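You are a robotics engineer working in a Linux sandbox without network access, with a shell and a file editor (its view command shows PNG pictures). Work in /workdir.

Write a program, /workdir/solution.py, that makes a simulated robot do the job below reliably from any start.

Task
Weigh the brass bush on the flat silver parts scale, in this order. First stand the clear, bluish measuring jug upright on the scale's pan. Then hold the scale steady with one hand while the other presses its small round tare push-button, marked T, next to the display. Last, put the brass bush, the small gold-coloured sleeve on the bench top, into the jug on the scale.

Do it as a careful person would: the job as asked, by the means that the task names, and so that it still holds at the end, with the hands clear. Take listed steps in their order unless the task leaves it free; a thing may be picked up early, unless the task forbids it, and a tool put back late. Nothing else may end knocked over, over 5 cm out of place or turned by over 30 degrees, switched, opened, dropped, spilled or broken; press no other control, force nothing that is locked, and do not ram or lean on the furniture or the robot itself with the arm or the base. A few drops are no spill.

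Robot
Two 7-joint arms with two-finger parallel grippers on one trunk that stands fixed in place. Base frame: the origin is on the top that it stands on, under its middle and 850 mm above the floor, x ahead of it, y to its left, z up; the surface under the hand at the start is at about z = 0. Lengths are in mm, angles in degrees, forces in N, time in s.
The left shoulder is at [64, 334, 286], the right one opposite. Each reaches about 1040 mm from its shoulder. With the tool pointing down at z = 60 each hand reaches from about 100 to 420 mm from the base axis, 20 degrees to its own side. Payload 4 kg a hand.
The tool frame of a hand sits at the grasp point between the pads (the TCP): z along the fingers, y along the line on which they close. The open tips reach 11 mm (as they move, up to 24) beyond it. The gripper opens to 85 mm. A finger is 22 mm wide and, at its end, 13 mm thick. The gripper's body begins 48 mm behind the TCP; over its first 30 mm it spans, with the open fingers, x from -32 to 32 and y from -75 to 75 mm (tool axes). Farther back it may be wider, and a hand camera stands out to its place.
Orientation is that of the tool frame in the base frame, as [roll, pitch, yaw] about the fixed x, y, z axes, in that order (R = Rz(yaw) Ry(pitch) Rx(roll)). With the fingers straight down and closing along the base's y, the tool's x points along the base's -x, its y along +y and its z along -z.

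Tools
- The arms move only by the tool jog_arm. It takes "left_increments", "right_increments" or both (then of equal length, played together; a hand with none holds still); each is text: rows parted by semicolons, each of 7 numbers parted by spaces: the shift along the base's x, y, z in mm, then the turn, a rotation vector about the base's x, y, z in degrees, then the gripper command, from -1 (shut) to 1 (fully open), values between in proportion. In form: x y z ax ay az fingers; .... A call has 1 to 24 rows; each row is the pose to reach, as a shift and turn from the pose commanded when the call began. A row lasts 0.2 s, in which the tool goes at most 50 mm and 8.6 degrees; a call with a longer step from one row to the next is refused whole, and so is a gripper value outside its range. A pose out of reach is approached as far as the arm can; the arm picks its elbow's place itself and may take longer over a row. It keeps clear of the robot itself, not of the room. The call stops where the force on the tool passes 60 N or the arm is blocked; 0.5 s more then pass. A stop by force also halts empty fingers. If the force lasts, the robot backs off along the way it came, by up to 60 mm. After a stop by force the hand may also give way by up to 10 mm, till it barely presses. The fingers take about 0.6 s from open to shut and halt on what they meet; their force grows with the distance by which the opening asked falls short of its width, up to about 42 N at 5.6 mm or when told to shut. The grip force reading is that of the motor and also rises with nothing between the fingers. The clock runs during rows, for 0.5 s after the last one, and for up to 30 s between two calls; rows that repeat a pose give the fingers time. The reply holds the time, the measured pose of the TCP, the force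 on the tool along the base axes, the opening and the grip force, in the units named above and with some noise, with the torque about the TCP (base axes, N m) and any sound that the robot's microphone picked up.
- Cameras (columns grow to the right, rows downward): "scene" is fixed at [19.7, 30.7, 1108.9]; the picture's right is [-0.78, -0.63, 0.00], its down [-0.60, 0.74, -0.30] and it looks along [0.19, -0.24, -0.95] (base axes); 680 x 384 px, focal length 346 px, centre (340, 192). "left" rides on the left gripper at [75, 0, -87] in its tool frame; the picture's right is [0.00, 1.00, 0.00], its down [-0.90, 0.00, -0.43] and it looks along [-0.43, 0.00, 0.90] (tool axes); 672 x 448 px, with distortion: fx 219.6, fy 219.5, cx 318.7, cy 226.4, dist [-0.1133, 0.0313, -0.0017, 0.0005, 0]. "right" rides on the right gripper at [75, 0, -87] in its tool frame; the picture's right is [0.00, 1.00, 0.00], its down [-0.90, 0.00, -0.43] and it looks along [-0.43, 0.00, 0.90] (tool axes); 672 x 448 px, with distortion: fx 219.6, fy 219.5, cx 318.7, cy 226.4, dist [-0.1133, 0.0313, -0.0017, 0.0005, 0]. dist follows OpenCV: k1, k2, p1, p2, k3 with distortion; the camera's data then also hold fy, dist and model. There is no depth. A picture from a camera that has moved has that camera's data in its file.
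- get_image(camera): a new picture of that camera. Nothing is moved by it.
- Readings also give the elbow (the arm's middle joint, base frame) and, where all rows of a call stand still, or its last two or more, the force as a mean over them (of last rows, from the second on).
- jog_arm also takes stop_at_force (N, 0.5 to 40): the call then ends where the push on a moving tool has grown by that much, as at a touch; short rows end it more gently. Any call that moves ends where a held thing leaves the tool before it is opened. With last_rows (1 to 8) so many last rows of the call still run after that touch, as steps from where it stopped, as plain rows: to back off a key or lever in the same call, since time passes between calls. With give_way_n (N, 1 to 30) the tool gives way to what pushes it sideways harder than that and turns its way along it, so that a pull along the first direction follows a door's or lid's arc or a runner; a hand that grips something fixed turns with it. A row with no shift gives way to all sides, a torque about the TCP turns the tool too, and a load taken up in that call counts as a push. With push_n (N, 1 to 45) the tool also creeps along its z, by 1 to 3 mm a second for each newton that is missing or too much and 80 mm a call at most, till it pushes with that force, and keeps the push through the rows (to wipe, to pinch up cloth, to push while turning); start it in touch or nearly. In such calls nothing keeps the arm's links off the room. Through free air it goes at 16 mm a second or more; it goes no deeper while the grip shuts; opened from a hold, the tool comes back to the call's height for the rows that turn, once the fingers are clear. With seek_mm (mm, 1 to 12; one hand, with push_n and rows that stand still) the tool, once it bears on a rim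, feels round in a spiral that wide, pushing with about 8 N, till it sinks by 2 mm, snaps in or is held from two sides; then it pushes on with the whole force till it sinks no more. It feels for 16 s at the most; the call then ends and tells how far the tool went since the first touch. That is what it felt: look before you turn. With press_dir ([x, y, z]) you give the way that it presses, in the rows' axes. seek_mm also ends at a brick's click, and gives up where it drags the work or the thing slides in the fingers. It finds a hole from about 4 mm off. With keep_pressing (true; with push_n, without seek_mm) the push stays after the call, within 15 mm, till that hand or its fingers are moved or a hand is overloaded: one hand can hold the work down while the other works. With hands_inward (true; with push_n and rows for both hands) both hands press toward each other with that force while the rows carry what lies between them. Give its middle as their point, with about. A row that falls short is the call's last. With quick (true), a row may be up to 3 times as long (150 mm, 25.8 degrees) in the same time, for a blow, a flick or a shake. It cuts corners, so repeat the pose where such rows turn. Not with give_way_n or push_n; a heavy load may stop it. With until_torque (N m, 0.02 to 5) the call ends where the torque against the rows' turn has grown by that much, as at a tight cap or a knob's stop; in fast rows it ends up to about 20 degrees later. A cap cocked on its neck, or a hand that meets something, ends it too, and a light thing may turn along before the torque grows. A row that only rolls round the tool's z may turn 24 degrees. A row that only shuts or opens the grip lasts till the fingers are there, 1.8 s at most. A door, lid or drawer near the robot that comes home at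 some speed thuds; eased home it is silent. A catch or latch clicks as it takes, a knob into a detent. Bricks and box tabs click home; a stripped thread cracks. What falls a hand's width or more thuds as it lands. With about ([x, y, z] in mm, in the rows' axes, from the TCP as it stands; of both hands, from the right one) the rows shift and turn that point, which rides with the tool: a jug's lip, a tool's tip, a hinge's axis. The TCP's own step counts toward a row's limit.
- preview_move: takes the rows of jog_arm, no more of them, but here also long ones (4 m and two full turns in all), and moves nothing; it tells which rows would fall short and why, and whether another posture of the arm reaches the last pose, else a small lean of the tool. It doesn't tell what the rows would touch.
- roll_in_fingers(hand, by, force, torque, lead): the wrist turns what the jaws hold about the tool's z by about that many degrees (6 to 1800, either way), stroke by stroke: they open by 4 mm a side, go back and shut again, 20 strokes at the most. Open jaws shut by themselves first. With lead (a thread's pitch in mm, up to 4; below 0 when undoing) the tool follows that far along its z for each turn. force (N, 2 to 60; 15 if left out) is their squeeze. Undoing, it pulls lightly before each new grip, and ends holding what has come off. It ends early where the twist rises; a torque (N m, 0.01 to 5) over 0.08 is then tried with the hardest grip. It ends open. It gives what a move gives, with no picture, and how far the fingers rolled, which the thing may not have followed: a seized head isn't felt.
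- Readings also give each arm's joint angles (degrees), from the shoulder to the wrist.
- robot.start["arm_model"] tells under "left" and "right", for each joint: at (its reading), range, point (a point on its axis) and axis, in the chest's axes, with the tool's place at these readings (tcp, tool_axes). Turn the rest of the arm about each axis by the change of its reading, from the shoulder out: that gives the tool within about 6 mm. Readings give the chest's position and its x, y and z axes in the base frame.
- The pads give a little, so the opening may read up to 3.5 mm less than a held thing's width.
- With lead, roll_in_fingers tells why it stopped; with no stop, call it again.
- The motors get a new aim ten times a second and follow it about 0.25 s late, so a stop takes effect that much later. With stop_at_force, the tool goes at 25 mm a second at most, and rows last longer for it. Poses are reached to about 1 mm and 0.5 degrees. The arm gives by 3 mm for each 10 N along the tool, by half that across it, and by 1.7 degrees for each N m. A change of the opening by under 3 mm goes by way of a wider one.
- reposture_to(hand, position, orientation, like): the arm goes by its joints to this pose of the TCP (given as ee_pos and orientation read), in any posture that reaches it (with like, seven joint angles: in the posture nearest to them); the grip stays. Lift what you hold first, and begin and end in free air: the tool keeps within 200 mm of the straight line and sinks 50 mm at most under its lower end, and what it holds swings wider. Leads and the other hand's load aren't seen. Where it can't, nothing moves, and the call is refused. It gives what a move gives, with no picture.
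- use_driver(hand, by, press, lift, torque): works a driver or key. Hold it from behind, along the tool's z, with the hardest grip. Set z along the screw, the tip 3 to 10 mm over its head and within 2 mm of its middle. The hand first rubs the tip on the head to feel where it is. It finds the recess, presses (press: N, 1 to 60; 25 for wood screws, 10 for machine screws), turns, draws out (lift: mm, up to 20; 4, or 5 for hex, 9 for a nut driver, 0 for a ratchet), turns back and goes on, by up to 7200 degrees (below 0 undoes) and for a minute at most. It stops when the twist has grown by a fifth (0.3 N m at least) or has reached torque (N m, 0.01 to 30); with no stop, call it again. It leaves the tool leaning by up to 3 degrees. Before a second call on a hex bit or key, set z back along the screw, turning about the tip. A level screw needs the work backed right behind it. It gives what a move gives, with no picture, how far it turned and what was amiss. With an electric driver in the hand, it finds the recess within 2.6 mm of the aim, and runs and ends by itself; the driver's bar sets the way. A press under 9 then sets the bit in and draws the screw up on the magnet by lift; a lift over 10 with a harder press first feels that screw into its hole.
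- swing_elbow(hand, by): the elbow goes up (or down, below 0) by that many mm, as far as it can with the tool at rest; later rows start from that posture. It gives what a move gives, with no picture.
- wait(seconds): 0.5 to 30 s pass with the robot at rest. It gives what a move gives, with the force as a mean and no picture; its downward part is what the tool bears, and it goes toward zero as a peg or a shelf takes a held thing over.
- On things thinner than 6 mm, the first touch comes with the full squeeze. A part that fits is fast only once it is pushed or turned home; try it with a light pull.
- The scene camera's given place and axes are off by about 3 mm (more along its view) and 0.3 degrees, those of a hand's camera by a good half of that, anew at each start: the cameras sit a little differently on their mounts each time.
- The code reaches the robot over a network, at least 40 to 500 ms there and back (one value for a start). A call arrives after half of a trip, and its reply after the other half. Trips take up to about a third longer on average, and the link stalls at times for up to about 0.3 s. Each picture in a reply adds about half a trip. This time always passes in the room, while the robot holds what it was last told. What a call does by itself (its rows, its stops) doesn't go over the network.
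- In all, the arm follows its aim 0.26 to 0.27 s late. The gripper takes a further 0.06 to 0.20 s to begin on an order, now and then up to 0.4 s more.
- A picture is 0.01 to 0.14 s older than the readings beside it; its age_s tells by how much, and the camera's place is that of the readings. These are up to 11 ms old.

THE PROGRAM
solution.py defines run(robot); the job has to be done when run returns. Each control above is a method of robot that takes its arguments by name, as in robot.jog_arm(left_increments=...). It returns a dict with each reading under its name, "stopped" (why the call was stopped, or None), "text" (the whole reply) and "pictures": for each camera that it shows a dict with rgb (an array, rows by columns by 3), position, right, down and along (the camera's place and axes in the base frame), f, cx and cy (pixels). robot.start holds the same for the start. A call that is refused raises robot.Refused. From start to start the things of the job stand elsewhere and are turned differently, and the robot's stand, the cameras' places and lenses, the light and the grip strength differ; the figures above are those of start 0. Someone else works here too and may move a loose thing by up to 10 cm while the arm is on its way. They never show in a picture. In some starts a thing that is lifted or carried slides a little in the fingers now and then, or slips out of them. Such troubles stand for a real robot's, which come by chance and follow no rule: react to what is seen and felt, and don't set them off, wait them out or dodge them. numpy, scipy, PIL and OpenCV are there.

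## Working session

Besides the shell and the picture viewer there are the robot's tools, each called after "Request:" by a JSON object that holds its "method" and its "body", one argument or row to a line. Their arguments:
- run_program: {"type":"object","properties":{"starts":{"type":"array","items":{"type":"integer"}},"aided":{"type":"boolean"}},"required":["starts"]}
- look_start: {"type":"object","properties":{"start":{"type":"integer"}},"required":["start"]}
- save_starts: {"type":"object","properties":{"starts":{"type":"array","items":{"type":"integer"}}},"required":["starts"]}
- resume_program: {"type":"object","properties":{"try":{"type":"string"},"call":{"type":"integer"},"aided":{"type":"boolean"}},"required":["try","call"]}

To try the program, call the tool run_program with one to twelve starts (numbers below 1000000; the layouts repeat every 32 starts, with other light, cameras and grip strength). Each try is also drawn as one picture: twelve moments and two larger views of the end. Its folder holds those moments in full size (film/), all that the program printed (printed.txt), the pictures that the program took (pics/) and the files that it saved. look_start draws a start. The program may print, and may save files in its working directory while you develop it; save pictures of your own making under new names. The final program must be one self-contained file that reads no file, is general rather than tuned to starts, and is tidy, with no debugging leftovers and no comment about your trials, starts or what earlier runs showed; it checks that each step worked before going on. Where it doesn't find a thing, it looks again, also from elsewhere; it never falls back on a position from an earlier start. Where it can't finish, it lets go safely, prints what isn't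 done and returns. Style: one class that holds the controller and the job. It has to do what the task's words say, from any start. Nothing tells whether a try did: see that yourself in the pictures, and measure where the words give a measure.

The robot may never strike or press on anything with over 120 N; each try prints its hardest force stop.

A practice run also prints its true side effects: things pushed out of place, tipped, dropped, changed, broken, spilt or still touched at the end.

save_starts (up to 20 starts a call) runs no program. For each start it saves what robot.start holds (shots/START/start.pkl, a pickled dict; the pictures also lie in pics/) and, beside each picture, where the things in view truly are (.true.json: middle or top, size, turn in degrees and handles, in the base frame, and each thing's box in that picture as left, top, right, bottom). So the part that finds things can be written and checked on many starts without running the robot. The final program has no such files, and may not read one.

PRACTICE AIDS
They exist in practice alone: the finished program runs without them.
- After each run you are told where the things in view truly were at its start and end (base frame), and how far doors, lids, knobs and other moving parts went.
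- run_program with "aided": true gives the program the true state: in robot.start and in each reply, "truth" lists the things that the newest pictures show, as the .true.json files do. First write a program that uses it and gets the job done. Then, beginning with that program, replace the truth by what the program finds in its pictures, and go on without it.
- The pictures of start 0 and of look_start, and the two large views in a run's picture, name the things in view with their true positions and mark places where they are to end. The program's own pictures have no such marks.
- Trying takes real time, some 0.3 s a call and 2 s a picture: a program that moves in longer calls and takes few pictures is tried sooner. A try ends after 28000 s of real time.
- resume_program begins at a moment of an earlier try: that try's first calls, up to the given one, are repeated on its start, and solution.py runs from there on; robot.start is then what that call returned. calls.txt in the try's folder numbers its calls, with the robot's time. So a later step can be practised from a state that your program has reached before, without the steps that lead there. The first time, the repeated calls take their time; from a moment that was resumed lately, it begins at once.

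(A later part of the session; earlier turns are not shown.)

View /workdir/dev/a.png

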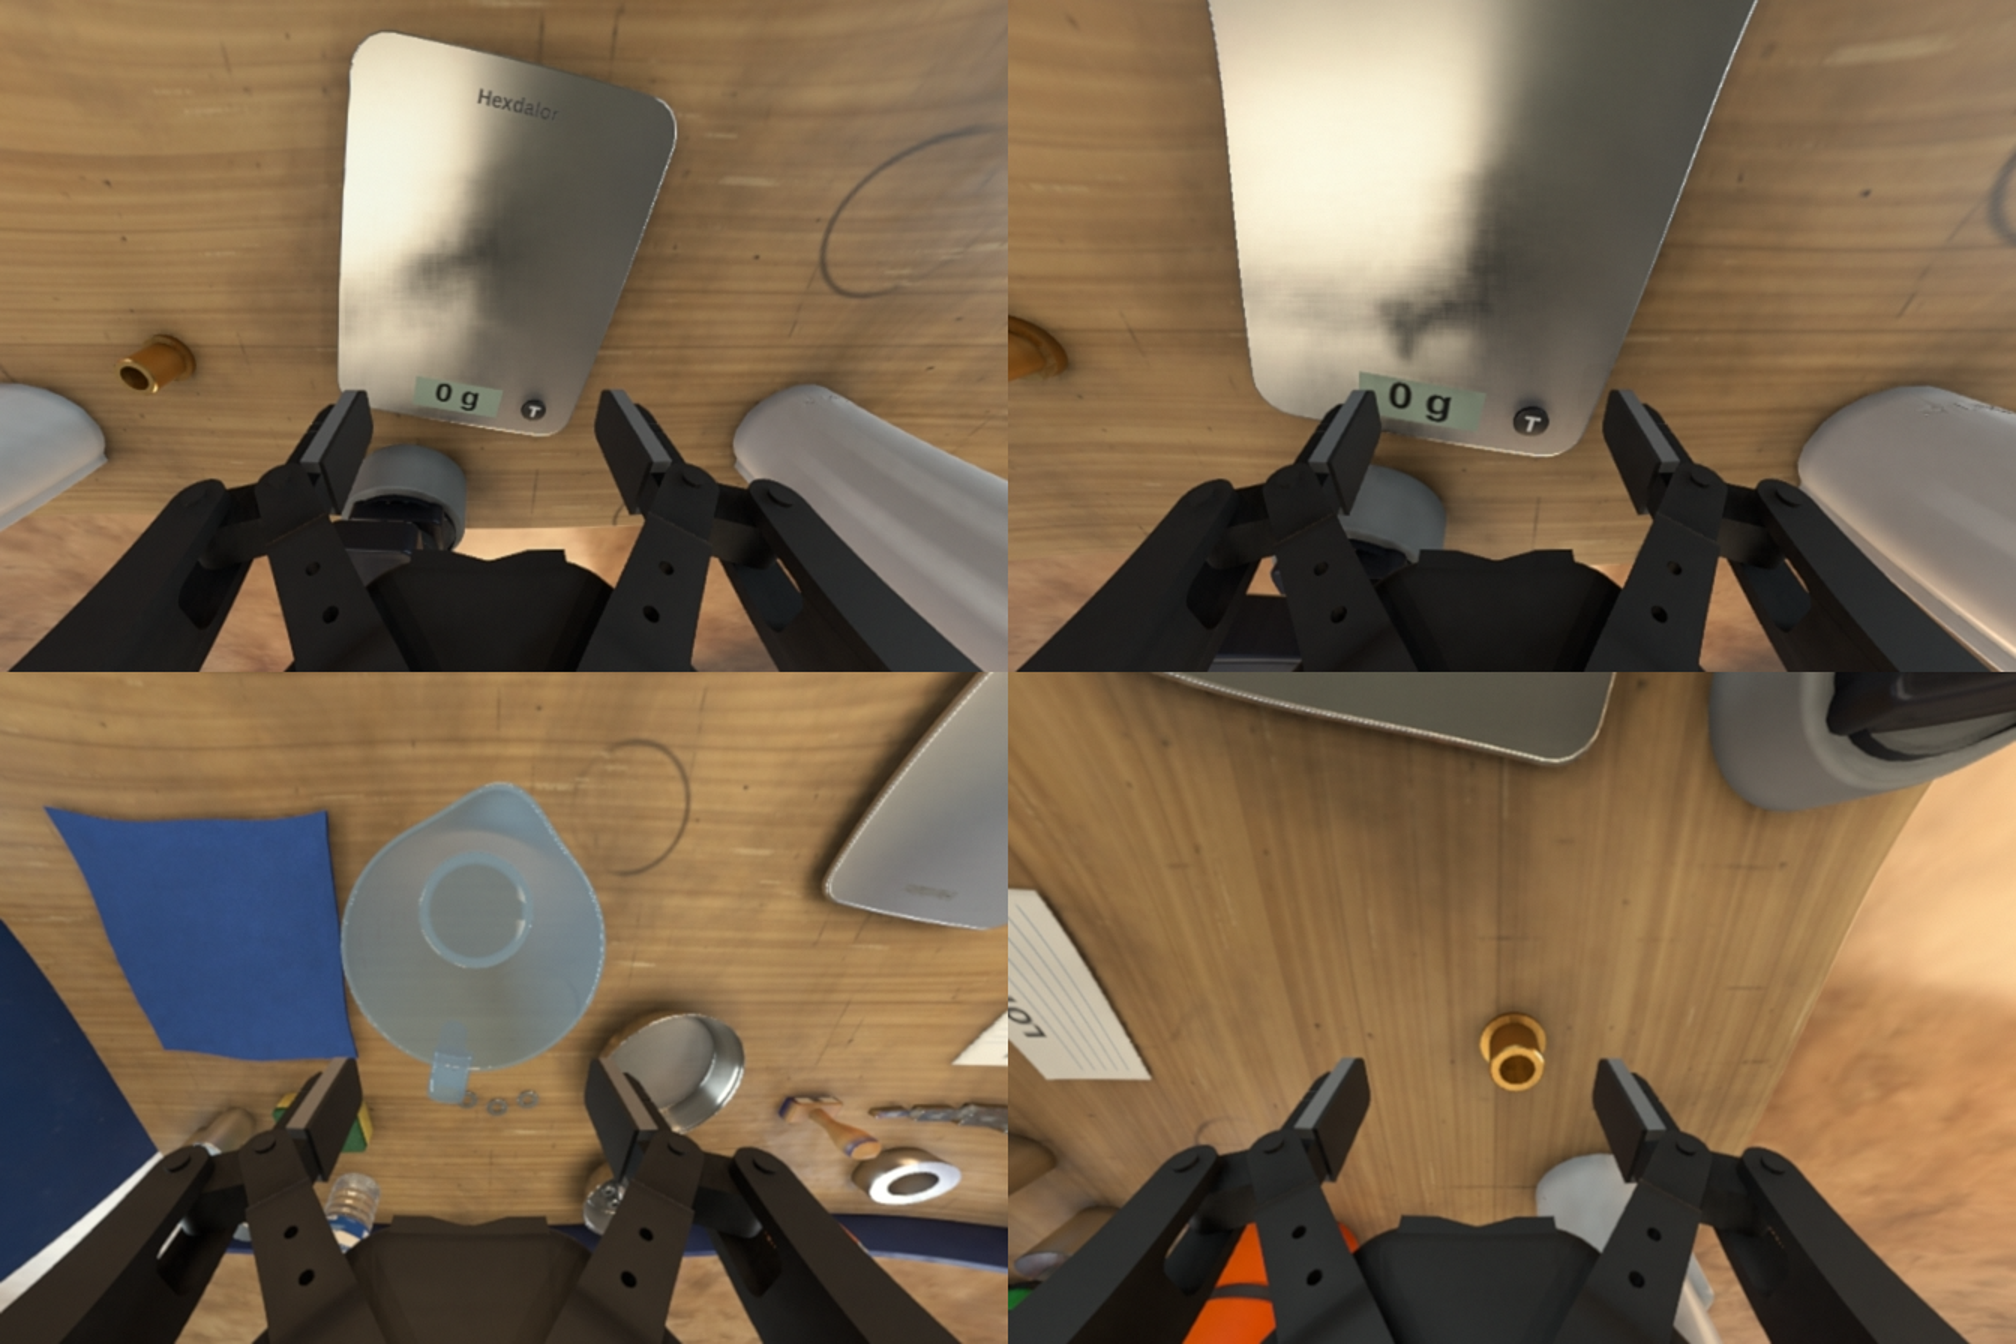

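```bash
cd /workdir; cat > dev/lib.py <<'E'
import json,pickle,numpy as np,cv2
from PIL import Image
def loadpic(path):
    p=json.load(open(path+'.json'))
    for k in ['position','right','down','along','dist']:
        if k in p: p[k]=np.array(p[k],float)
    p['rgb']=np.array(Image.open(path+'.png').convert('RGB'))
    return p
def project(p,X):
    d=np.asarray(X,float)-p['position']
    z=np.maximum(d@p['along'],1e-3); x=d@p['right']/z; y=d@p['down']/z
    if p.get('dist') is not None:
        k1,k2,p1,p2,k3=p['dist']; r2=x*x+y*y; g=1+r2*(k1+r2*(k2+r2*k3))
        x,y=x*g+2*p1*x*y+p2*(r2+2*x*x), y*g+p1*(r2+2*y*y)+2*p2*x*y
    return np.stack([p['f']*x+p['cx'],p.get('fy',p['f'])*y+p['cy']],-1)
def rect(p,o,u,v,nu,nv,step):
    a=(np.arange(nu)-(nu-1)/2)*step; b=(np.arange(nv)-(nv-1)/2)*step
    X=np.array(o,float)+a[None,:,None]*np.array(u,float)+b[:,None,None]*np.array(v,float)
    uv=project(p,X).astype(np.float32)
    return cv2.remap(p['rgb'],uv[...,0],uv[...,1],cv2.INTER_CUBIC)
def truth(s):
    T={}
    for c in ['scene','left','right']:
        for t in json.load(open(f'/workdir/shots/{s}/pics/000_{c}.true.json'))['things']: T.setdefault(t['name'],t)
    return T
def start(s): return pickle.load(open(f'/workdir/shots/{s}/start.pkl','rb'))
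def grid(im,step,every=20):
    im=im.copy(); h,w=im.shape[:2]
    for k in range(-20,21):
        x=int(round((w-1)/2+k*every/step)); y=int(round((h-1)/2+k*every/step))
        c=(255,0,0) if k==0 else (0,255,0)
        if 0<=x<w: im[::3,x]=c
        if 0<=y<h: im[y,::3]=c
    return im
def sheet(ims,cols,path):
    h=max(i.shape[0] for i in ims); w=max(i.shape[1] for i in ims); rows=(len(ims)+cols-1)//cols
    S=np.zeros((rows*h,cols*w,3),np.uint8)
    for k,i in enumerate(ims):
        if i.ndim==2: i=np.dstack([i]*3)
        S[(k//cols)*h:(k//cols)*h+i.shape[0],(k%cols)*w:(k%cols)*w+i.shape[1]]=i
    Image.fromarray(S).save(path)
E
python3 - <<'E'
import sys; sys.path.insert(0,'/workdir/dev')
from lib import *
R='/workdir/runs/003_start0/pics/'
def ax(y): y=np.radians(y); return np.array([np.cos(y),np.sin(y),0]),np.array([-np.sin(y),np.cos(y),0])
ims=[]
u,v=ax(-101)
ims.append(grid(rect(loadpic(R+'004_left'),(195,-63,18),u,-v,601,601,0.4),0.4))
u,v=ax(-11)
p=loadpic(R+'010_right')
ims.append(grid(rect(p,(309,-458,145),u,-v,601,601,0.4),0.4))
ims.append(grid(rect(p,(309,-458,0),u,-v,601,601,0.4),0.4))
p=loadpic('/workdir/shots/0/pics/000_left')
ims.append(grid(rect(p,(309,-458,73),u,(0,0,-1),601,601,0.4),0.4))
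p=loadpic(R+'018_right')
ims.append(grid(rect(p,(131,180,32),(1,0,0),(0,-1,0),601,601,0.15),0.15,10))
ims.append(grid(rect(loadpic(R+'004_left'),(131,180,16),(1,0,0),(0,0,-1),601,601,0.15),0.15,10))
sheet(ims,3,'/workdir/dev/a.png')
import math
for s in range(0,32,3):
    T=truth(s); S=T['parts scale']; u,v=ax(S['yaw']); b=np.array(T['parts scale tare button']['centre'])-S['centre']; J=T['measuring jug']; ju,jv=ax(J['yaw']); h=np.array(J['handles'][0])-T['jug']['top']; c=np.array(J['centre'])-T['jug']['top']
    print(round(b@u,1),round(b@v,1),'|',round(h@ju,1),round(h@jv,1),round(c@ju,1))
names={}
for s in range(40):
    for n,t in truth(s).items(): names.setdefault(n,t)
for n,t in names.items(): print(n,t.get('size'),t.get('foot_top_z'))
E
```

```text
54.4 -86.2 | 94.9 -0.9 14.3
54.6 -86.0 | 95.1 -0.7 15.0
54.9 -86.3 | 95.6 -0.1 14.9
54.5 -85.8 | 94.9 -0.2 14.1
54.3 -86.3 | 94.7 -0.5 14.9
54.3 -86.2 | 95.1 -1.0 15.0
54.4 -86.8 | 94.8 0.0 14.1
55.2 -86.3 | 95.5 0.2 14.9
54.8 -86.2 | 94.8 0.1 14.6
55.5 -85.6 | 95.3 -0.3 14.6
54.9 -85.8 | 95.3 -0.8 14.3
measuring jug [173.0, 120.0, 145.0] [0.0, 145.0]
parts scale pan [146.0, 140.0] None
parts scale [170.0, 220.0, 18.0] [0.0, 18.0]
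parts scale tare button None None
brass bush [40.0, 40.0, 32.0] [0.0, 32.0]
jug [72.0, 72.0] None
spray degreaser trigger None None
spray degreaser [111.0, 58.0, 270.0] [0.0, 270.0]
rubber stamp [62.0, 32.0, 78.0] [0.0, 78.0]
lid [32.0, 32.0, 13.0] [204.0, 217.0]
ten millimetre gauge block [35.0, 10.0, 9.0] [0.0, 9.0]
steel parts dish [150.0, 146.0, 42.0] [0.0, 42.0]
wing nut [38.0, 12.0, 19.0] [14.0, 33.0]
twenty millimetre gauge block [35.0, 20.0, 9.0] [0.0, 9.0]
nut [19.0, 16.0, 8.0] [14.0, 22.0]
washer [24.0, 24.0, 3.0] [0.0, 3.0]
red plug gauge [53.0, 53.0, 128.0] [0.0, 128.0]
inspection card [127.0, 76.0, 2.0] [-1.0, 3.0]
bolt [58.0, 20.0, 17.0] [14.0, 31.0]
orange blank [110.0, 110.0, 137.0] [0.0, 137.0]
thirty millimetre gauge block [35.0, 30.0, 9.0] [0.0, 9.0]
fifty millimetre gauge block [35.0, 50.0, 9.0] [0.0, 9.0]
steel setting ring [90.0, 90.0, 22.0] [0.0, 22.0]
grey blank [104.0, 104.0, 137.0] [0.0, 137.0]
green plug gauge [51.0, 51.0, 128.0] [0.0, 128.0]
microfibre cloth None None
sponge None None
water bottle [64.0, 64.0, 213.0] [0.0, 213.0]
```

View /workdir/dev/a.png

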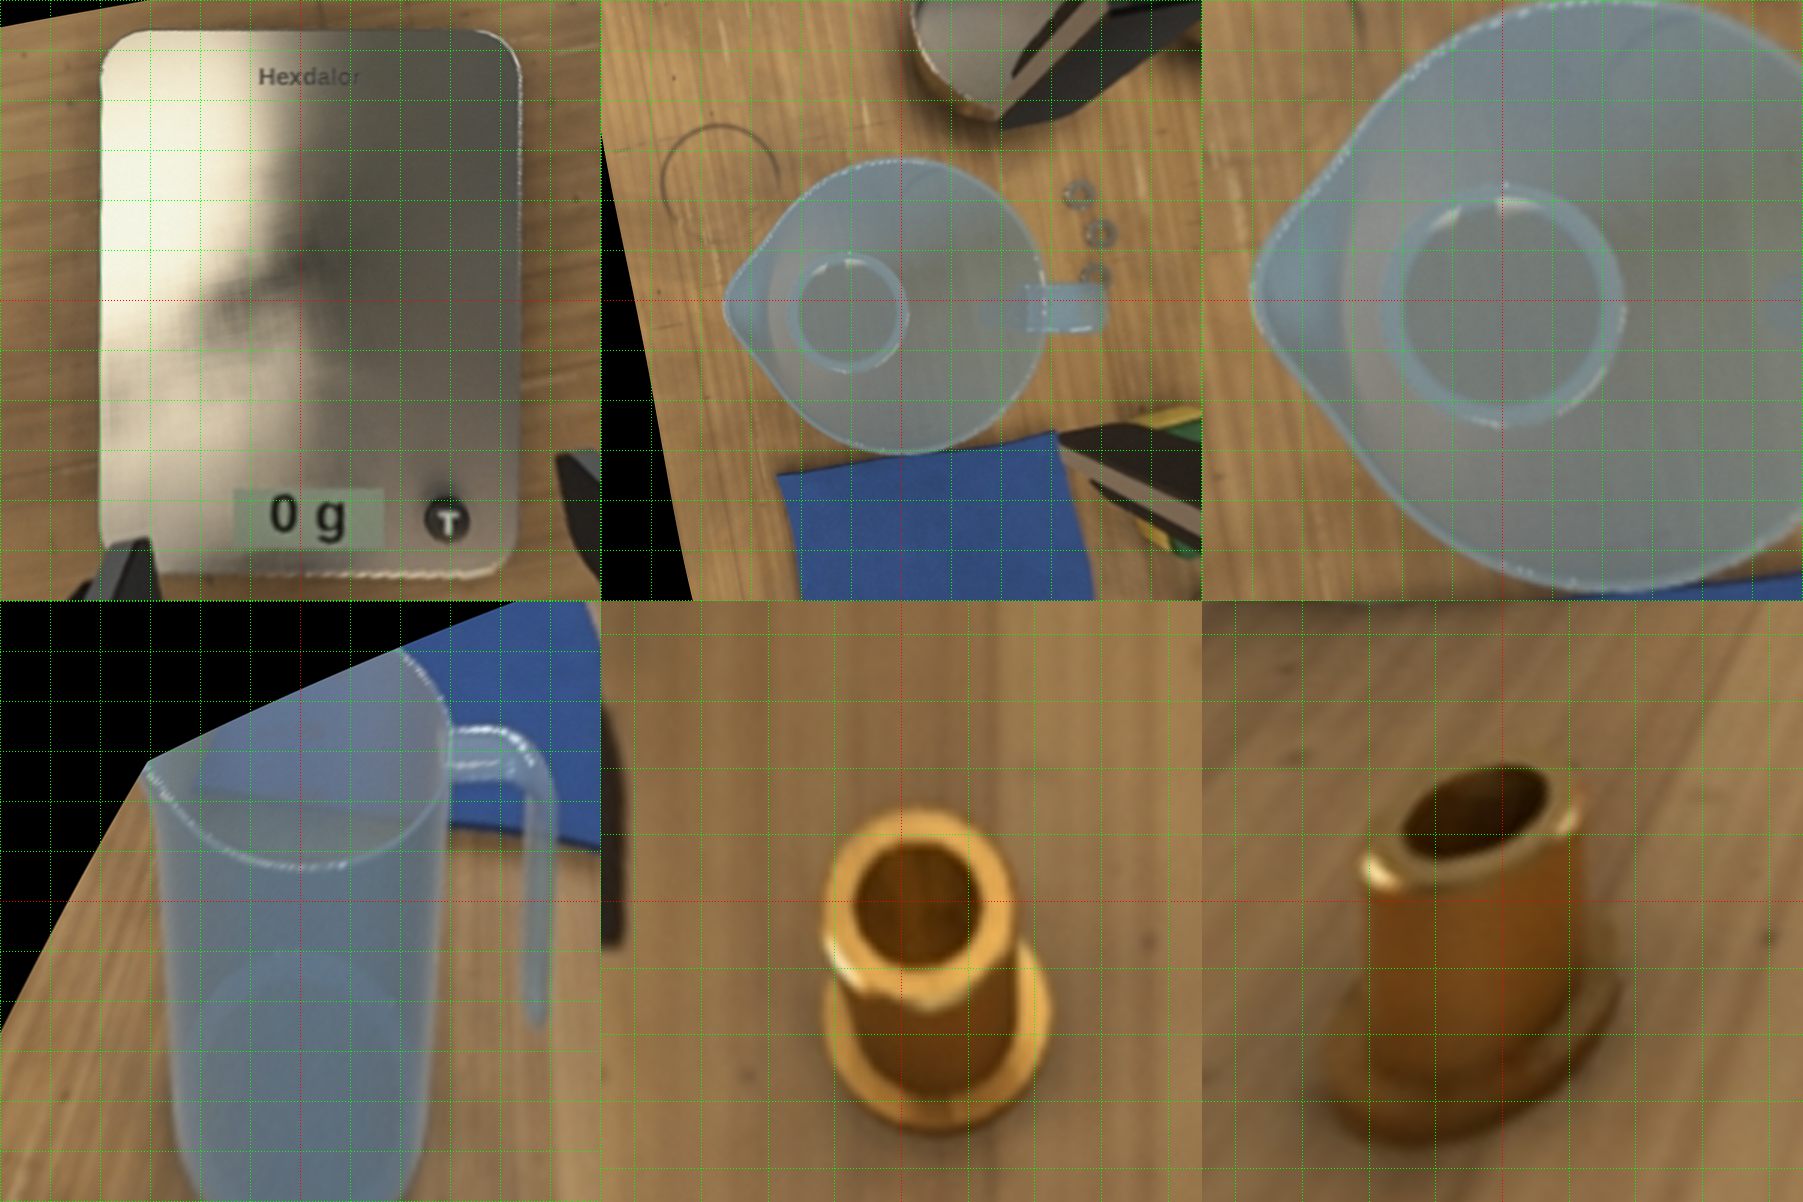

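```bash
cd /workdir; cat > solution.py <<'E'
import numpy as np, time
from scipy.spatial.transform import Rotation as Rot
def run(robot):
    S={'r':robot.start}
    def pose(h):
        r=S['r']; return np.array(r[h+'_ee_pos']), Rot.from_euler('xyz',r[h+'_orientation'],degrees=True)
    G={'left':1,'right':1}
    def rep(tag,h,r):
        S['r']=r
        print(tag,'t',r['t'],r[h+'_ee_pos'],r[h+'_orientation'],'F',r[h+'_contact_force'],'T',r[h+'_wrist_torque'],'w',r[h+'_gripper_width'],r[h+'_grip_force'],'q',r[h+'_joint angles'],'STOP',r['stopped'],[ (k,v) for k,v in r.items() if not k.startswith(('left_','right_','chest')) and k not in('text','t','truth','pictures','stopped') and 'allow a turn' not in k])
    def move(h,p=None,R=None,g=None,step=30,d=None,**kw):
        p0,R0=pose(h)
        if g is not None: G[h]=g
        dp=np.array(d,float) if d is not None else (np.zeros(3) if p is None else np.array(p)-p0)
        rv=np.zeros(3) if R is None else np.degrees((R*R0.inv()).as_rotvec())
        n=int(max(1,np.ceil(np.linalg.norm(dp)/step),np.ceil(np.linalg.norm(rv)/8)))
        n=min(n,24)
        rows=';'.join(' '.join('%.2f'%v for v in [*(dp*k/n),*(rv*k/n),G[h]]) for k in range(1,n+1))
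        r=robot.jog_arm(**{h+'_increments':rows},**kw); rep('move '+h,h,r); return r
    def frame(z,y):
        z=np.array(z,float); z/=np.linalg.norm(z); y=np.array(y,float); y-=z*(y@z); y/=np.linalg.norm(y)
        return Rot.from_matrix(np.c_[np.cross(y,z),y,z])
    def ax(y): y=np.radians(y); return np.array([np.cos(y),np.sin(y),0]),np.array([-np.sin(y),np.cos(y),0])
    def pic(c):
        r=robot.get_image(camera=c)
        for t in r['truth']['things'] if isinstance(r['truth'],dict) else r['truth']:
            if t['name'] in('measuring jug','parts scale','brass bush','parts scale tare button'): print('   ',t['name'],t['centre'],t.get('yaw'),t.get('tilt'),t.get('now'))
    Z=np.array([0,0,1.])
    ju,jv=ax(-11); J=np.array([309,-458,0.]); su,sv=ax(-101); C=np.array([195,-63,0.])
    move('left',(380,200,350))
    out=-jv
    Rg=frame(-Z-0.075*out,jv)
    move('right',J+out*58+Z*200,Rg,g=0.2)
    move('right',J+out*57.5+Z*137)
    move('right',g=-1); rep('wait','right',robot.wait(seconds=1))
    move('right',d=(0,0,40)); rep('wait','right',robot.wait(seconds=1)); pic('right'); pic('scene')
    P=C+18*sv
    move('right',P+out*57.5+Z*177)
    move('right',d=(0,0,-35),step=3,stop_at_force=3); pic('scene')
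    move('right',g=0)
    move('right',d=(0,0,60)); pic('right'); pic('scene')
    T=C+54.7*su-86.2*sv
    Rp=frame(-Z-0.25*su,sv)
    move('right',T+Z*230+su*70,Rp,g=-1)
    move('right',T+Z*80+su*15);pic('right')
    H=C-60*su-86*sv
    Rh=frame(-Z+0.5*su-0.1*sv,sv if False else -sv)
    move('left',H+Z*250-su*120,Rh,g=-1)
    move('left',H+Z*60-su*20);pic('left')
    move('left',d=(0,0,-30),step=3,stop_at_force=3)
    r=robot.jog_arm(left_increments=';'.join(['0 0 0 0 0 0 -1']*6),push_n=8,keep_pressing=True,press_dir=[0,0,-1]); rep('hold','left',r); print(r['text'])
    pic('left');pic('right');pic('scene')
    move('right',T+Z*55+su*6)
    move('right',d=(0,0,-20),step=1,stop_at_force=6); pic('right'); rep('other','left',S['r'])
    move('right',d=(0,0,30)); pic('right'); pic('left'); rep('other','left',S['r'])
    move('left',d=(0,0,30)); pic('left'); pic('right')
E
```

```text
(no output)
```

Request:
{"method": "run_program", "body": {
  "starts": [0],
  "aided": true
}}

```text
start 0: the program ran to its end; ended at 45 s after 36 calls; force stops 0; side effects: none; picture: runs/004_start0/film.png
truly, at the start (base frame, mm): measuring jug middle [323.0, -461.0, 73.0], turned -11.0 degrees; parts scale pan top [213.0, -67.0, 18.0], turned -101.0 degrees; parts scale middle [195.0, -63.0, 9.0], turned -101.0 degrees; parts scale tare button middle [100.0, -100.0, 19.0], slid to -0.0 (shut 0.0, open 2.0); brass bush middle [131.0, 180.0, 16.0], turned 55.0 degrees; jug top [309.0, -458.0, 4.0], turned -11.0 degrees; spray degreaser trigger middle [657.0, -36.0, 225.0], turned to -0.0 degrees (shut 0.0, open 20.0); spray degreaser middle [670.0, -70.0, 135.0], turned -70.0 degrees; rubber stamp middle [530.0, -50.0, 39.0], turned -90.0 degrees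; lid middle [670.0, -620.0, 210.0], turned -90.0 degrees; ten millimetre gauge block middle [540.0, 61.0, 5.0], turned -83.0 degrees; steel parts dish middle [460.0, -270.0, 21.0], turned -90.0 degrees; wing nut middle [634.0, -218.0, 24.0], turned -157.0 degrees; twenty millimetre gauge block middle [540.0, 109.0, 5.0], turned -87.0 degrees; nut middle [615.0, -242.0, 18.0], turned -121.0 degrees; washer middle [510.0, -468.0, 1.0], turned -90.0 degrees
truly, at the end (base frame, mm): measuring jug middle [369.0, -433.0, 73.0], turned -13.0 degrees; parts scale pan top [213.0, -67.0, 18.0], turned -101.0 degrees; parts scale middle [195.0, -63.0, 9.0], turned -101.0 degrees; parts scale tare button middle [100.0, -100.0, 19.0], slid to -0.0 (shut 0.0, open 2.0); brass bush middle [131.0, 180.0, 16.0], turned 55.0 degrees; jug top [355.0, -430.0, 4.0], turned -13.0 degrees; steel parts dish middle [460.0, -270.0, 21.0], turned -90.0 degrees; inspection card middle [430.0, 150.0, 1.0], turned -90.0 degrees; rubber stamp middle [530.0, -50.0, 39.0], turned -90.0 degrees; orange blank middle [330.0, 410.0, 69.0], turned 30.0 degrees; ten millimetre gauge block middle [540.0, 61.0, 5.0], turned -83.0 degrees; twenty millimetre gauge block middle [540.0, 109.0, 5.0], turned -87.0 degrees; washer middle [510.0, -400.0, 1.0], turned -90.0 degrees; thirty millimetre gauge block middle [540.0, 157.0, 5.0], turned -91.0 degrees
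truly, parts that move: parts scale tare button slides from 0 (shut) to 2 (open) mm: -0 at the start, -0 to -0 on the way, -0 at the end; spray degreaser trigger turns from 0 (shut) to 20 (open) degrees: -0 at the start, -0 to -0 on the way, -0 at the end; right bench drawer slides from 0 (shut) to 380 (open) mm: 0 at the start, 0 to 0 on the way, 0 at the end
1, 0.02, -0.01] w 0.2 33.9 q [-60.8, -41.8, -70.6, 133.2, -46.7, 70.0, -175.8] STOP None [('right hand out of reach, approached as far as the arm can', "row 1 (row 1: the arm would meet the robot's body; short by 26.0 mm and 0.0 degrees)")]
move right t 42.1 [201.8, -127.1, 152.1] [175.8, -0.2, 169.1] F [-0.6, 0.5, 0.1] T [-0.02, 0.0, -0.01] w 0.2 33.7 q [-63.1, -41.1, -75.9, 135.6, -49.5, 65.3, -174.5] STOP None []
    measuring jug [369.0, -433.0, 73.0] -13.0 0 None
    parts scale [195.0, -63.0, 9.0] -101.0 0 None
    parts scale tare button [100.0, -100.0, 19.0] None None -0.0
    brass bush [131.0, 180.0, 16.0] 55.0 0 None
other t 42.1 [140.0, 82.9, 157.4] [174.2, -25.9, -100.9] F [-0.4, 0.1, -0.4] T [-0.03, -0.03, -0.02] w 0.0 33.7 q [-70.4, -24.6, -86.0, 145.0, -60.7, 62.3, 130.6] STOP None []
move right t 43.3 [201.6, -127.1, 170.5] [175.7, -0.1, 169.1] F [-0.1, -0.3, 0.1] T [0.03, 0.03, 0.0] w 0.2 33.4 q [-60.9, -41.9, -71.1, 133.6, -47.1, 69.5, -175.5] STOP None [('right hand out of reach, approached as far as the arm can', "row 1 (row 1: the arm would meet the robot's body; short by 11.0 mm and 0.0 degrees)")]
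    measuring jug [369.0, -433.0, 73.0] -13.0 0 None
    parts scale [195.0, -63.0, 9.0] -101.0 0 None
    parts scale tare button [100.0, -100.0, 19.0] None None -0.0
    brass bush [131.0, 180.0, 16.0] 55.0 0 None
    measuring jug [369.0, -433.0, 73.0] -13.0 0 None
    parts scale [195.0, -63.0, 9.0] -101.0 0 None
    parts scale tare button [100.0, -100.0, 19.0] None None -0.0
    brass bush [131.0, 180.0, 16.0] 55.0 0 None
other t 43.3 [140.0, 82.9, 157.4] [174.2, -25.9, -100.9] F [0.1, 0.1, 0.9] T [0.0, 0.01, 0.01] w 0.0 33.8 q [-70.4, -24.6, -86.0, 145.0, -60.7, 62.3, 130.6] STOP None [('right hand out of reach, approached as far as the arm can', "row 1 (row 1: the arm would meet the robot's body; short by 11.0 mm and 0.0 degrees)")]
move left t 44.6 [139.6, 82.9, 185.8] [174.3, -25.9, -100.9] F [-0.8, -1.1, -0.5] T [0.0, -0.03, 0.03] w 0.0 34.1 q [-57.2, -22.4, -74.0, 141.7, -54.9, 64.5, 121.4] STOP None []
    measuring jug [369.0, -433.0, 73.0] -13.0 0 None
    parts scale [195.0, -63.0, 9.0] -101.0 0 None
    parts scale tare button [100.0, -100.0, 19.0] None None -0.0
    brass bush [131.0, 180.0, 16.0] 55.0 0 None
    measuring jug [369.0, -433.0, 73.0] -13.0 0 None
    parts scale [195.0, -63.0, 9.0] -101.0 0 None
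    parts scale tare button [100.0, -100.0, 19.0] None None -0.0
    brass bush [131.0, 180.0, 16.0] 55.0 0 None
```

```bash
cd /workdir; grep -v "^    " runs/004_start0/printed.txt | grep -E "^(move|wait|hold)" | sed -e 's/ T \[[^]]*\]//' -e "s/out of reach, approached as far as the arm can//" | cut -c1-330; grep measuring runs/004_start0/printed.txt | head -3
```

```text
move left t 2.9 [380.2, 200.2, 350.4] [-179.8, 0.1, -180.0] F [0.3, 1.2, 0.7] w 85.4 0.1 q [25.3, 4.5, 3.9, 93.8, -0.4, 81.6, 158.6] STOP None []
move right t 5.3 [298.4, -515.6, 200.6] [176.0, 0.0, 169.1] F [-0.1, -0.5, -0.2] w 51.2 0.0 q [-12.1, 9.2, 34.0, 119.9, -10.3, 55.3, -139.0] STOP None []
move right t 6.5 [299.2, -513.4, 136.5] [176.0, -0.1, 169.1] F [0.4, -0.2, 0.6] w 51.2 0.1 q [-15.4, 17.1, 32.0, 126.3, -18.0, 43.0, -130.8] STOP None []
move right t 7.8 [299.3, -513.5, 136.4] [176.0, 0.0, 169.1] F [0.0, -0.7, 0.1] w 0.2 34.0 q [-15.4, 17.1, 32.0, 126.3, -18.1, 42.9, -130.7] STOP None []
wait t 9.4 [299.4, -513.5, 136.4] [176.0, 0.0, 169.1] F [0.5, -0.3, -0.1] w 0.2 33.5 q [-15.4, 17.1, 32.0, 126.3, -18.1, 42.9, -130.7] STOP None []
move right t 10.5 [298.3, -514.5, 176.7] [175.8, -0.1, 169.1] F [-0.6, -0.2, 0.1] w 0.2 34.0 q [-12.7, 12.0, 34.2, 122.4, -13.0, 51.0, -135.9] STOP None []
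wait t 12.2 [298.4, -514.7, 176.3] [175.7, -0.2, 169.1] F [-0.7, 0.3, 0.3] w 0.2 33.9 q [-12.8, 12.1, 34.2, 122.4, -13.1, 51.0, -135.8] STOP None []
move right t 17.5 [202.6, -128.4, 175.9] [175.9, -0.2, 169.0] F [-0.7, 0.4, 0.6] w 0.2 34.2 q [-60.9, -42.4, -69.6, 132.9, -46.4, 71.1, -175.4] STOP None [('right hand ', "row 14 (row 14: the arm would meet the robot's body; short by 5.0 mm and 0.0 degrees)")]
move right t 20.5 [201.9, -126.3, 142.2] [175.8, -0.2, 169.1] F [1.1, -0.6, -0.1] w 0.2 34.2 q [-64.7, -41.3, -78.4, 136.6, -51.3, 63.6, -173.3] STOP None []
move right t 22.0 [202.0, -126.3, 142.2] [175.7, -0.2, 169.1] F [0.3, 0.5, -0.2] w 42.6 0.0 q [-64.6, -41.3, -78.4, 136.6, -51.3, 63.6, -173.3] STOP None []
move right t 23.1 [202.7, -127.1, 172.9] [175.7, -0.1, 169.1] F [-0.3, -0.4, 0.7] w 42.6 0.0 q [-60.9, -41.8, -70.7, 133.2, -46.8, 69.9, -175.7] STOP None [('right hand ', "row 2 (row 2: the arm would meet the robot's body; short by 31.0 mm and 0.0 degrees)")]
move right t 25.0 [202.2, -127.3, 173.0] [175.7, -0.2, 169.1] F [0.4, -0.1, -0.1] w 0.2 33.7 q [-60.8, -41.8, -70.6, 133.2, -46.7, 70.0, -175.8] STOP None [('right hand ', "row 1 (row 1: the arm would meet the robot's body; short by 11.0 mm and 8.0 degrees)")]
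move right t 25.8 [202.2, -127.3, 173.0] [175.7, -0.2, 169.1] F [0.5, 0.4, 0.9] w 0.2 33.4 q [-60.8, -41.8, -70.6, 133.2, -46.7, 70.0, -175.8] STOP None [('right hand ', "row 1 (row 1: the arm would meet the robot's body; short by 28.0 mm and 0.0 degrees)")]
move left t 29.1 [144.4, 131.5, 248.7] [174.9, -26.5, -101.0] F [-0.4, -0.5, -0.2] w 0.0 33.9 q [27.5, -15.6, 1.0, 137.6, -31.1, 59.9, 92.0] STOP None []
move left t 33.3 [138.7, 85.3, 165.3] [174.6, -26.2, -101.1] F [0.5, 0.2, -0.7] w 0.0 33.6 q [-65.4, -17.9, -86.1, 144.8, -57.8, 55.9, 124.6] STOP None [('left hand ', 'row 4 (row 4: joint 4 at its end (1 is at the shoulder); short by 10.0 mm and 0.0 degrees)')]
move left t 34.8 [139.6, 83.9, 160.4] [174.6, -26.2, -101.1] F [0.3, -0.4, 0.2] w 0.0 33.5 q [-68.5, -21.5, -86.2, 145.2, -59.9, 59.2, 128.6] STOP None [('left hand ', 'row 3 (row 3: joint 4 at its end (1 is at the shoulder); short by 5.0 mm and 0.0 degrees)')]
hold t 35.9 [140.1, 82.9, 157.2] [174.2, -25.9, -100.9] F [-0.2, 0.2, -0.4] w 0.0 33.9 q [-70.5, -22.4, -88.1, 145.0, -60.4, 59.7, 129.0] STOP None [('left hand ', 'row 2 (row 2: joint 4 at its end (1 is at the shoulder); short by 0.0 mm and 0.0 degrees)')]
move right t 37.5 [202.2, -127.3, 173.0] [175.7, -0.2, 169.1] F [-0.5, 0.7, -0.4] w 0.2 33.9 q [-60.8, -41.8, -70.6, 133.2, -46.7, 70.0, -175.8] STOP None [('right hand ', "row 1 (row 1: the arm would meet the robot's body; short by 26.0 mm and 0.0 degrees)")]
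move right t 42.1 [201.8, -127.1, 152.1] [175.8, -0.2, 169.1] F [-0.6, 0.5, 0.1] w 0.2 33.7 q [-63.1, -41.1, -75.9, 135.6, -49.5, 65.3, -174.5] STOP None []
move right t 43.3 [201.6, -127.1, 170.5] [175.7, -0.1, 169.1] F [-0.1, -0.3, 0.1] w 0.2 33.4 q [-60.9, -41.9, -71.1, 133.6, -47.1, 69.5, -175.5] STOP None [('right hand ', "row 1 (row 1: the arm would meet the robot's body; short by 11.0 mm and 0.0 degrees)")]
move left t 44.6 [139.6, 82.9, 185.8] [174.3, -25.9, -100.9] F [-0.8, -1.1, -0.5] w 0.0 34.1 q [-57.2, -22.4, -74.0, 141.7, -54.9, 64.5, 121.4] STOP None []
    measuring jug [369.0, -433.0, 73.0] -13.0 0 None
    measuring jug [369.0, -433.0, 73.0] -13.0 0 None
    measuring jug [369.0, -433.0, 73.0] -13.0 0 None
```

```bash
cd /workdir; python3 - <<'E'
import sys; sys.path.insert(0,'/workdir/dev')
from lib import *
from scipy.spatial.transform import Rotation as Rot
np.set_printoptions(precision=2,suppress=True,linewidth=200)
for s in [0,7,12]:
  d=start(s)
  for h in ['left','right']:
    m=d['arm_model'][h]; P=np.array(m['point']); A=np.array(m['axis']); q=np.radians(m['at'])
    R=np.eye(3); t=np.zeros(3); P0=[];A0=[]
    for i in range(7):
        P0.append(R@P[i]+t); A0.append(R@A[i])
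        Ri=Rot.from_rotvec(-q[i]*A[i]/np.linalg.norm(A[i])).as_matrix()
        t=t+R@(P[i]-Ri@P[i]); R=R@Ri
    print(s,h,d['chest position']); print(np.array(P0).T); print(np.array(A0).T.round(3)); print(R@m['tcp']+t, (R@np.array(m['tool_axes']).T).round(3).tolist())
for s in range(0,40,4): print(start(s)['chest position'],start(s)['pictures']['scene']['position'],start(s)['pictures']['scene']['f'],start(s)['pictures']['scene'].get('dist'),start(s)['pictures']['left']['f'],start(s)['pictures']['left']['dist'],start(s)['pictures']['scene']['rgb'].shape,start(s)['pictures']['left']['rgb'].shape)
print('hand cam in tool')
for s in range(0,40,4):
  d=start(s)
  for h in ['left','right']:
    R=Rot.from_euler('xyz',d[h+'_orientation'],degrees=True).as_matrix(); p=d['pictures'][h]
    print(s,h,R.T@(p['position']-d[h+'_ee_pos']),(R.T@p['along']).round(3),end=' | ')
  print()
E
```

```text
0 left [-0.2, 0.0, 285.7]
[[  60.     60.     60.02   60.03   60.     60.04   60.05]
 [ 330.    335.38  341.8   335.36  329.    328.89  328.7 ]
 [-128.3     0.    210.38  420.81  629.2   735.15  902.55]]
[[ 0.  0.  0.  0.  0.  0. -0.]
 [ 0.  1.  0.  1.  0.  1.  0.]
 [-1.  0.  1. -0.  1. -0.  1.]]
[  60.01  328.77 1044.65] [[-1.0, -0.0, -0.0], [0.0, -1.0, 0.0], [-0.0, 0.0, 1.0]]
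0 right [-0.2, 0.0, 285.7]
[[  60.     60.04   60.01   60.     59.92   59.98   59.95]
 [-330.   -335.4  -341.7  -335.38 -329.01 -328.84 -328.7 ]
 [-128.3     0.    210.44  420.76  629.2   735.11  902.51]]
[[ 0. -0.  0. -0. -0. -0.  0.]
 [ 0.  1.  0.  1. -0.  1.  0.]
 [ 1.  0. -1. -0. -1. -0. -1.]]
[  59.93 -328.73 1044.61] [[-1.0, 0.0, -0.0], [-0.0, -1.0, -0.0], [-0.0, -0.0, 1.0]]
7 left [-0.2, -0.1, 285.8]
[[  60.     60.     59.97   60.     60.01   60.03   60.05]
 [ 330.    335.38  341.73  335.32  328.99  328.78  328.64]
 [-128.3     0.    210.37  420.79  629.28  735.15  902.55]]
[[ 0. -0.  0. -0.  0. -0.  0.]
 [ 0.  1. -0.  1. -0.  1. -0.]
 [-1.  0.  1.  0.  1. -0.  1.]]
[  60.07  328.61 1044.65] [[-1.0, 0.0, 0.0], [-0.0, -1.0, -0.0], [0.0, -0.0, 1.0]]
7 right [-0.2, -0.1, 285.8]
[[  60.     60.03   59.99   59.95   59.97   59.99   60.04]
 [-330.   -335.42 -341.7  -335.41 -329.04 -328.79 -328.61]
 [-128.3     0.    210.45  420.81  629.24  735.2   902.6 ]]
[[ 0. -0. -0. -0. -0. -0.  0.]
 [ 0.  1. -0.  1. -0.  1. -0.]
 [ 1.  0. -1. -0. -1. -0. -1.]]
[  60.08 -328.55 1044.7 ] [[-1.0, 0.0, -0.0], [-0.0, -1.0, 0.0], [-0.0, 0.0, 1.0]]
12 left [0.0, -0.0, 285.7]
[[  60.     60.04   60.02   60.     60.04   59.94   59.91]
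 [ 330.    335.41  341.77  335.42  329.02  328.83  328.63]
 [-128.3     0.    210.45  420.8   629.22  735.17  902.67]]
[[ 0.  0.  0.  0. -0.  0. -0.]
 [ 0.  1.  0.  1. -0.  1. -0.]
 [-1.  0.  1.  0.  1.  0.  1.]]
[  59.89  328.61 1044.67] [[-1.0, -0.0, -0.0], [0.0, -1.0, -0.0], [-0.0, -0.0, 1.0]]
12 right [0.0, -0.0, 285.7]
[[  60.     60.01   60.05   60.02   59.95   59.95   59.96]
 [-330.   -335.32 -341.76 -335.37 -328.96 -328.85 -328.7 ]
 [-128.3     0.    210.39  420.8   629.2   735.13  902.63]]
[[ 0.  0.  0.  0.  0. -0.  0.]
 [ 0.  1. -0.  1.  0.  1.  0.]
 [ 1.  0. -1.  0. -1.  0. -1.]]
[  59.92 -328.71 1044.63] [[-1.0, 0.0, -0.0], [-0.0, -1.0, -0.0], [-0.0, -0.0, 1.0]]
[-0.2, 0.0, 285.7] [  19.7   30.7 1108.9] 346.5 None 219.6 [-0.11  0.03 -0.    0.    0.  ] (384, 680, 3) (448, 672, 3)
[0.0, 0.1, 285.7] [  31.  -283.4 1012.8] 374.1 None 219.6 [-0.11  0.03 -0.    0.    0.  ] (384, 680, 3) (448, 672, 3)
[-0.1, -0.1, 285.8] [ 349.5 -356.4 1095.4] 527.5 None 219.6 [-0.11  0.03 -0.    0.    0.  ] (384, 680, 3) (448, 672, 3)
[0.0, -0.0, 285.7] [ 377.6  136.7 1080. ] 376.0 None 219.6 [-0.11  0.03 -0.    0.    0.  ] (384, 680, 3) (448, 672, 3)
[0.0, 0.1, 285.7] [ 338.1 -215.2 1239.7] 527.5 None 219.6 [-0.11  0.03 -0.    0.    0.  ] (384, 680, 3) (448, 672, 3)
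[0.0, -0.2, 285.8] [ -41.5  121.2 1061.9] 379.4 None 219.6 [-0.11  0.03 -0.    0.    0.  ] (384, 680, 3) (448, 672, 3)
[-0.0, 0.0, 285.7] [-213.7  121.4 1132.9] 423.9 None 219.6 [-0.11  0.03 -0.    0.    0.  ] (384, 680, 3) (448, 672, 3)
[-0.1, -0.3, 285.9] [ 496.7  371.2 1067.5] 361.5 None 219.6 [-0.11  0.03 -0.    0.    0.  ] (384, 680, 3) (448, 672, 3)
[-0.1, -0.0, 285.8] [ 432.3 -273.5 1105.3] 436.9 None 219.6 [-0.11  0.03 -0.    0.    0.  ] (384, 680, 3) (448, 672, 3)
[-0.3, -0.1, 285.9] [ -30.9  226.7 1024. ] 438.7 None 219.6 [-0.11  0.03 -0.    0.    0.  ] (384, 680, 3) (448, 672, 3)
hand cam in tool
0 left [ 75.95  -1.45 -87.83] [-0.43  0.    0.9 ] | 0 right [ 74.7   0.  -87.7] [-0.43  0.    0.9 ] | 
4 left [ 76.8   1.  -88. ] [-0.43  0.    0.9 ] | 4 right [ 74.85  -0.15 -87.73] [-0.43 -0.    0.9 ] | 
8 left [ 76.9  -1.  -87.8] [-0.43 -0.    0.9 ] | 8 right [ 74.6  -0.  -87.7] [-0.43 -0.    0.9 ] | 
12 left [ 72.9   -0.23 -87.7 ] [-0.43 -0.    0.9 ] | 12 right [ 75.2    0.07 -88.  ] [-0.43 -0.    0.9 ] | 
16 left [ 76.8   -1.25 -88.1 ] [-0.43  0.    0.9 ] | 16 right [ 74.9  -0.  -87.7] [-0.43  0.    0.9 ] | 
20 left [ 76.3  -1.8 -88.2] [-0.43 -0.    0.9 ] | 20 right [ 74.7   0.3 -88. ] [-0.43 -0.    0.9 ] | 
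24 left [ 76.5  -1.1 -87.9] [-0.43 -0.    0.9 ] | 24 right [ 75.    0.2 -87.7] [-0.43 -0.    0.9 ] | 
28 left [ 75.6   -2.03 -87.9 ] [-0.43  0.    0.9 ] | 28 right [ 75.     0.07 -87.5 ] [-0.43  0.    0.9 ] | 
32 left [ 74.1  -2.  -88.1] [-0.43 -0.    0.9 ] | 32 right [ 74.8   0.4 -88.1] [-0.43 -0.    0.9 ] | 
36 left [ 77.2  -1.1 -88. ] [-0.43  0.    0.9 ] | 36 right [ 74.6  -0.1 -88. ] [-0.43 -0.    0.9 ] | 
```

```bash
cd /workdir; python3 - <<'E'
import sys; sys.path.insert(0,'/workdir/dev')
from lib import *
ims=[]
P=[(s,start(s)['pictures']['scene']) for s in range(40)]
print([(s,p['position'].round().astype(int).tolist()) for s,p in P])
for s in [4,36,24,31]:
    ims.append(grid(rect(P[s][1],(0,0,500),(1,0,0),(0,0,-1),260,700,1.5),1.5,50))
for s in [13,22,15]:
    ims.append(grid(rect(P[s][1],(-40,0,500),(0,1,0),(0,0,-1),260,700,1.5),1.5,50))
sheet(ims,7,'/workdir/dev/a.png')
ims=[]
for s in [3,10,13,29,30,16]:
    ims.append(grid(rect(P[s][1],(0,0,40),(1,0,0),(0,-1,0),300,300,1),1,20))
for s in [11,14,15,24,31,1]:
    ims.append(grid(rect(P[s][1],(0,0,900),(1,0,0),(0,-1,0),300,300,1),1,20))
sheet(ims,6,'/workdir/dev/b.png')
a=np.array(Image.open('dev/a.png'));b=np.array(Image.open('dev/b.png'))
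Image.fromarray(np.vstack([a[:,:1800],b])).save('dev/a.png')
E
```

```text
[(0, [20, 31, 1109]), (1, [-198, -389, 1479]), (2, [151, -640, 1083]), (3, [314, -9, 1093]), (4, [31, -283, 1013]), (5, [31, -176, 1027]), (6, [2, 46, 1094]), (7, [30, -111, 1087]), (8, [350, -356, 1095]), (9, [40, -27, 1117]), (10, [234, 358, 1021]), (11, [-144, -289, 1370]), (12, [378, 137, 1080]), (13, [222, -33, 1048]), (14, [-60, 171, 1070]), (15, [-80, -422, 1472]), (16, [338, -215, 1240]), (17, [53, -72, 1099]), (18, [3, -222, 1098]), (19, [316, 48, 1087]), (20, [-42, 121, 1062]), (21, [85, 101, 1097]), (22, [191, 83, 1157]), (23, [295, -218, 1057]), (24, [-214, 121, 1133]), (25, [261, -27, 1140]), (26, [-97, 188, 1075]), (27, [58, 28, 1116]), (28, [497, 371, 1068]), (29, [235, -218, 1019]), (30, [373, -232, 1199]), (31, [-235, -218, 1114]), (32, [432, -274, 1105]), (33, [487, -519, 1124]), (34, [60, -262, 1494]), (35, [9, 123, 1048]), (36, [-31, 227, 1024]), (37, [-33, 38, 1017]), (38, [590, 313, 1073]), (39, [184, 74, 1091])]
```

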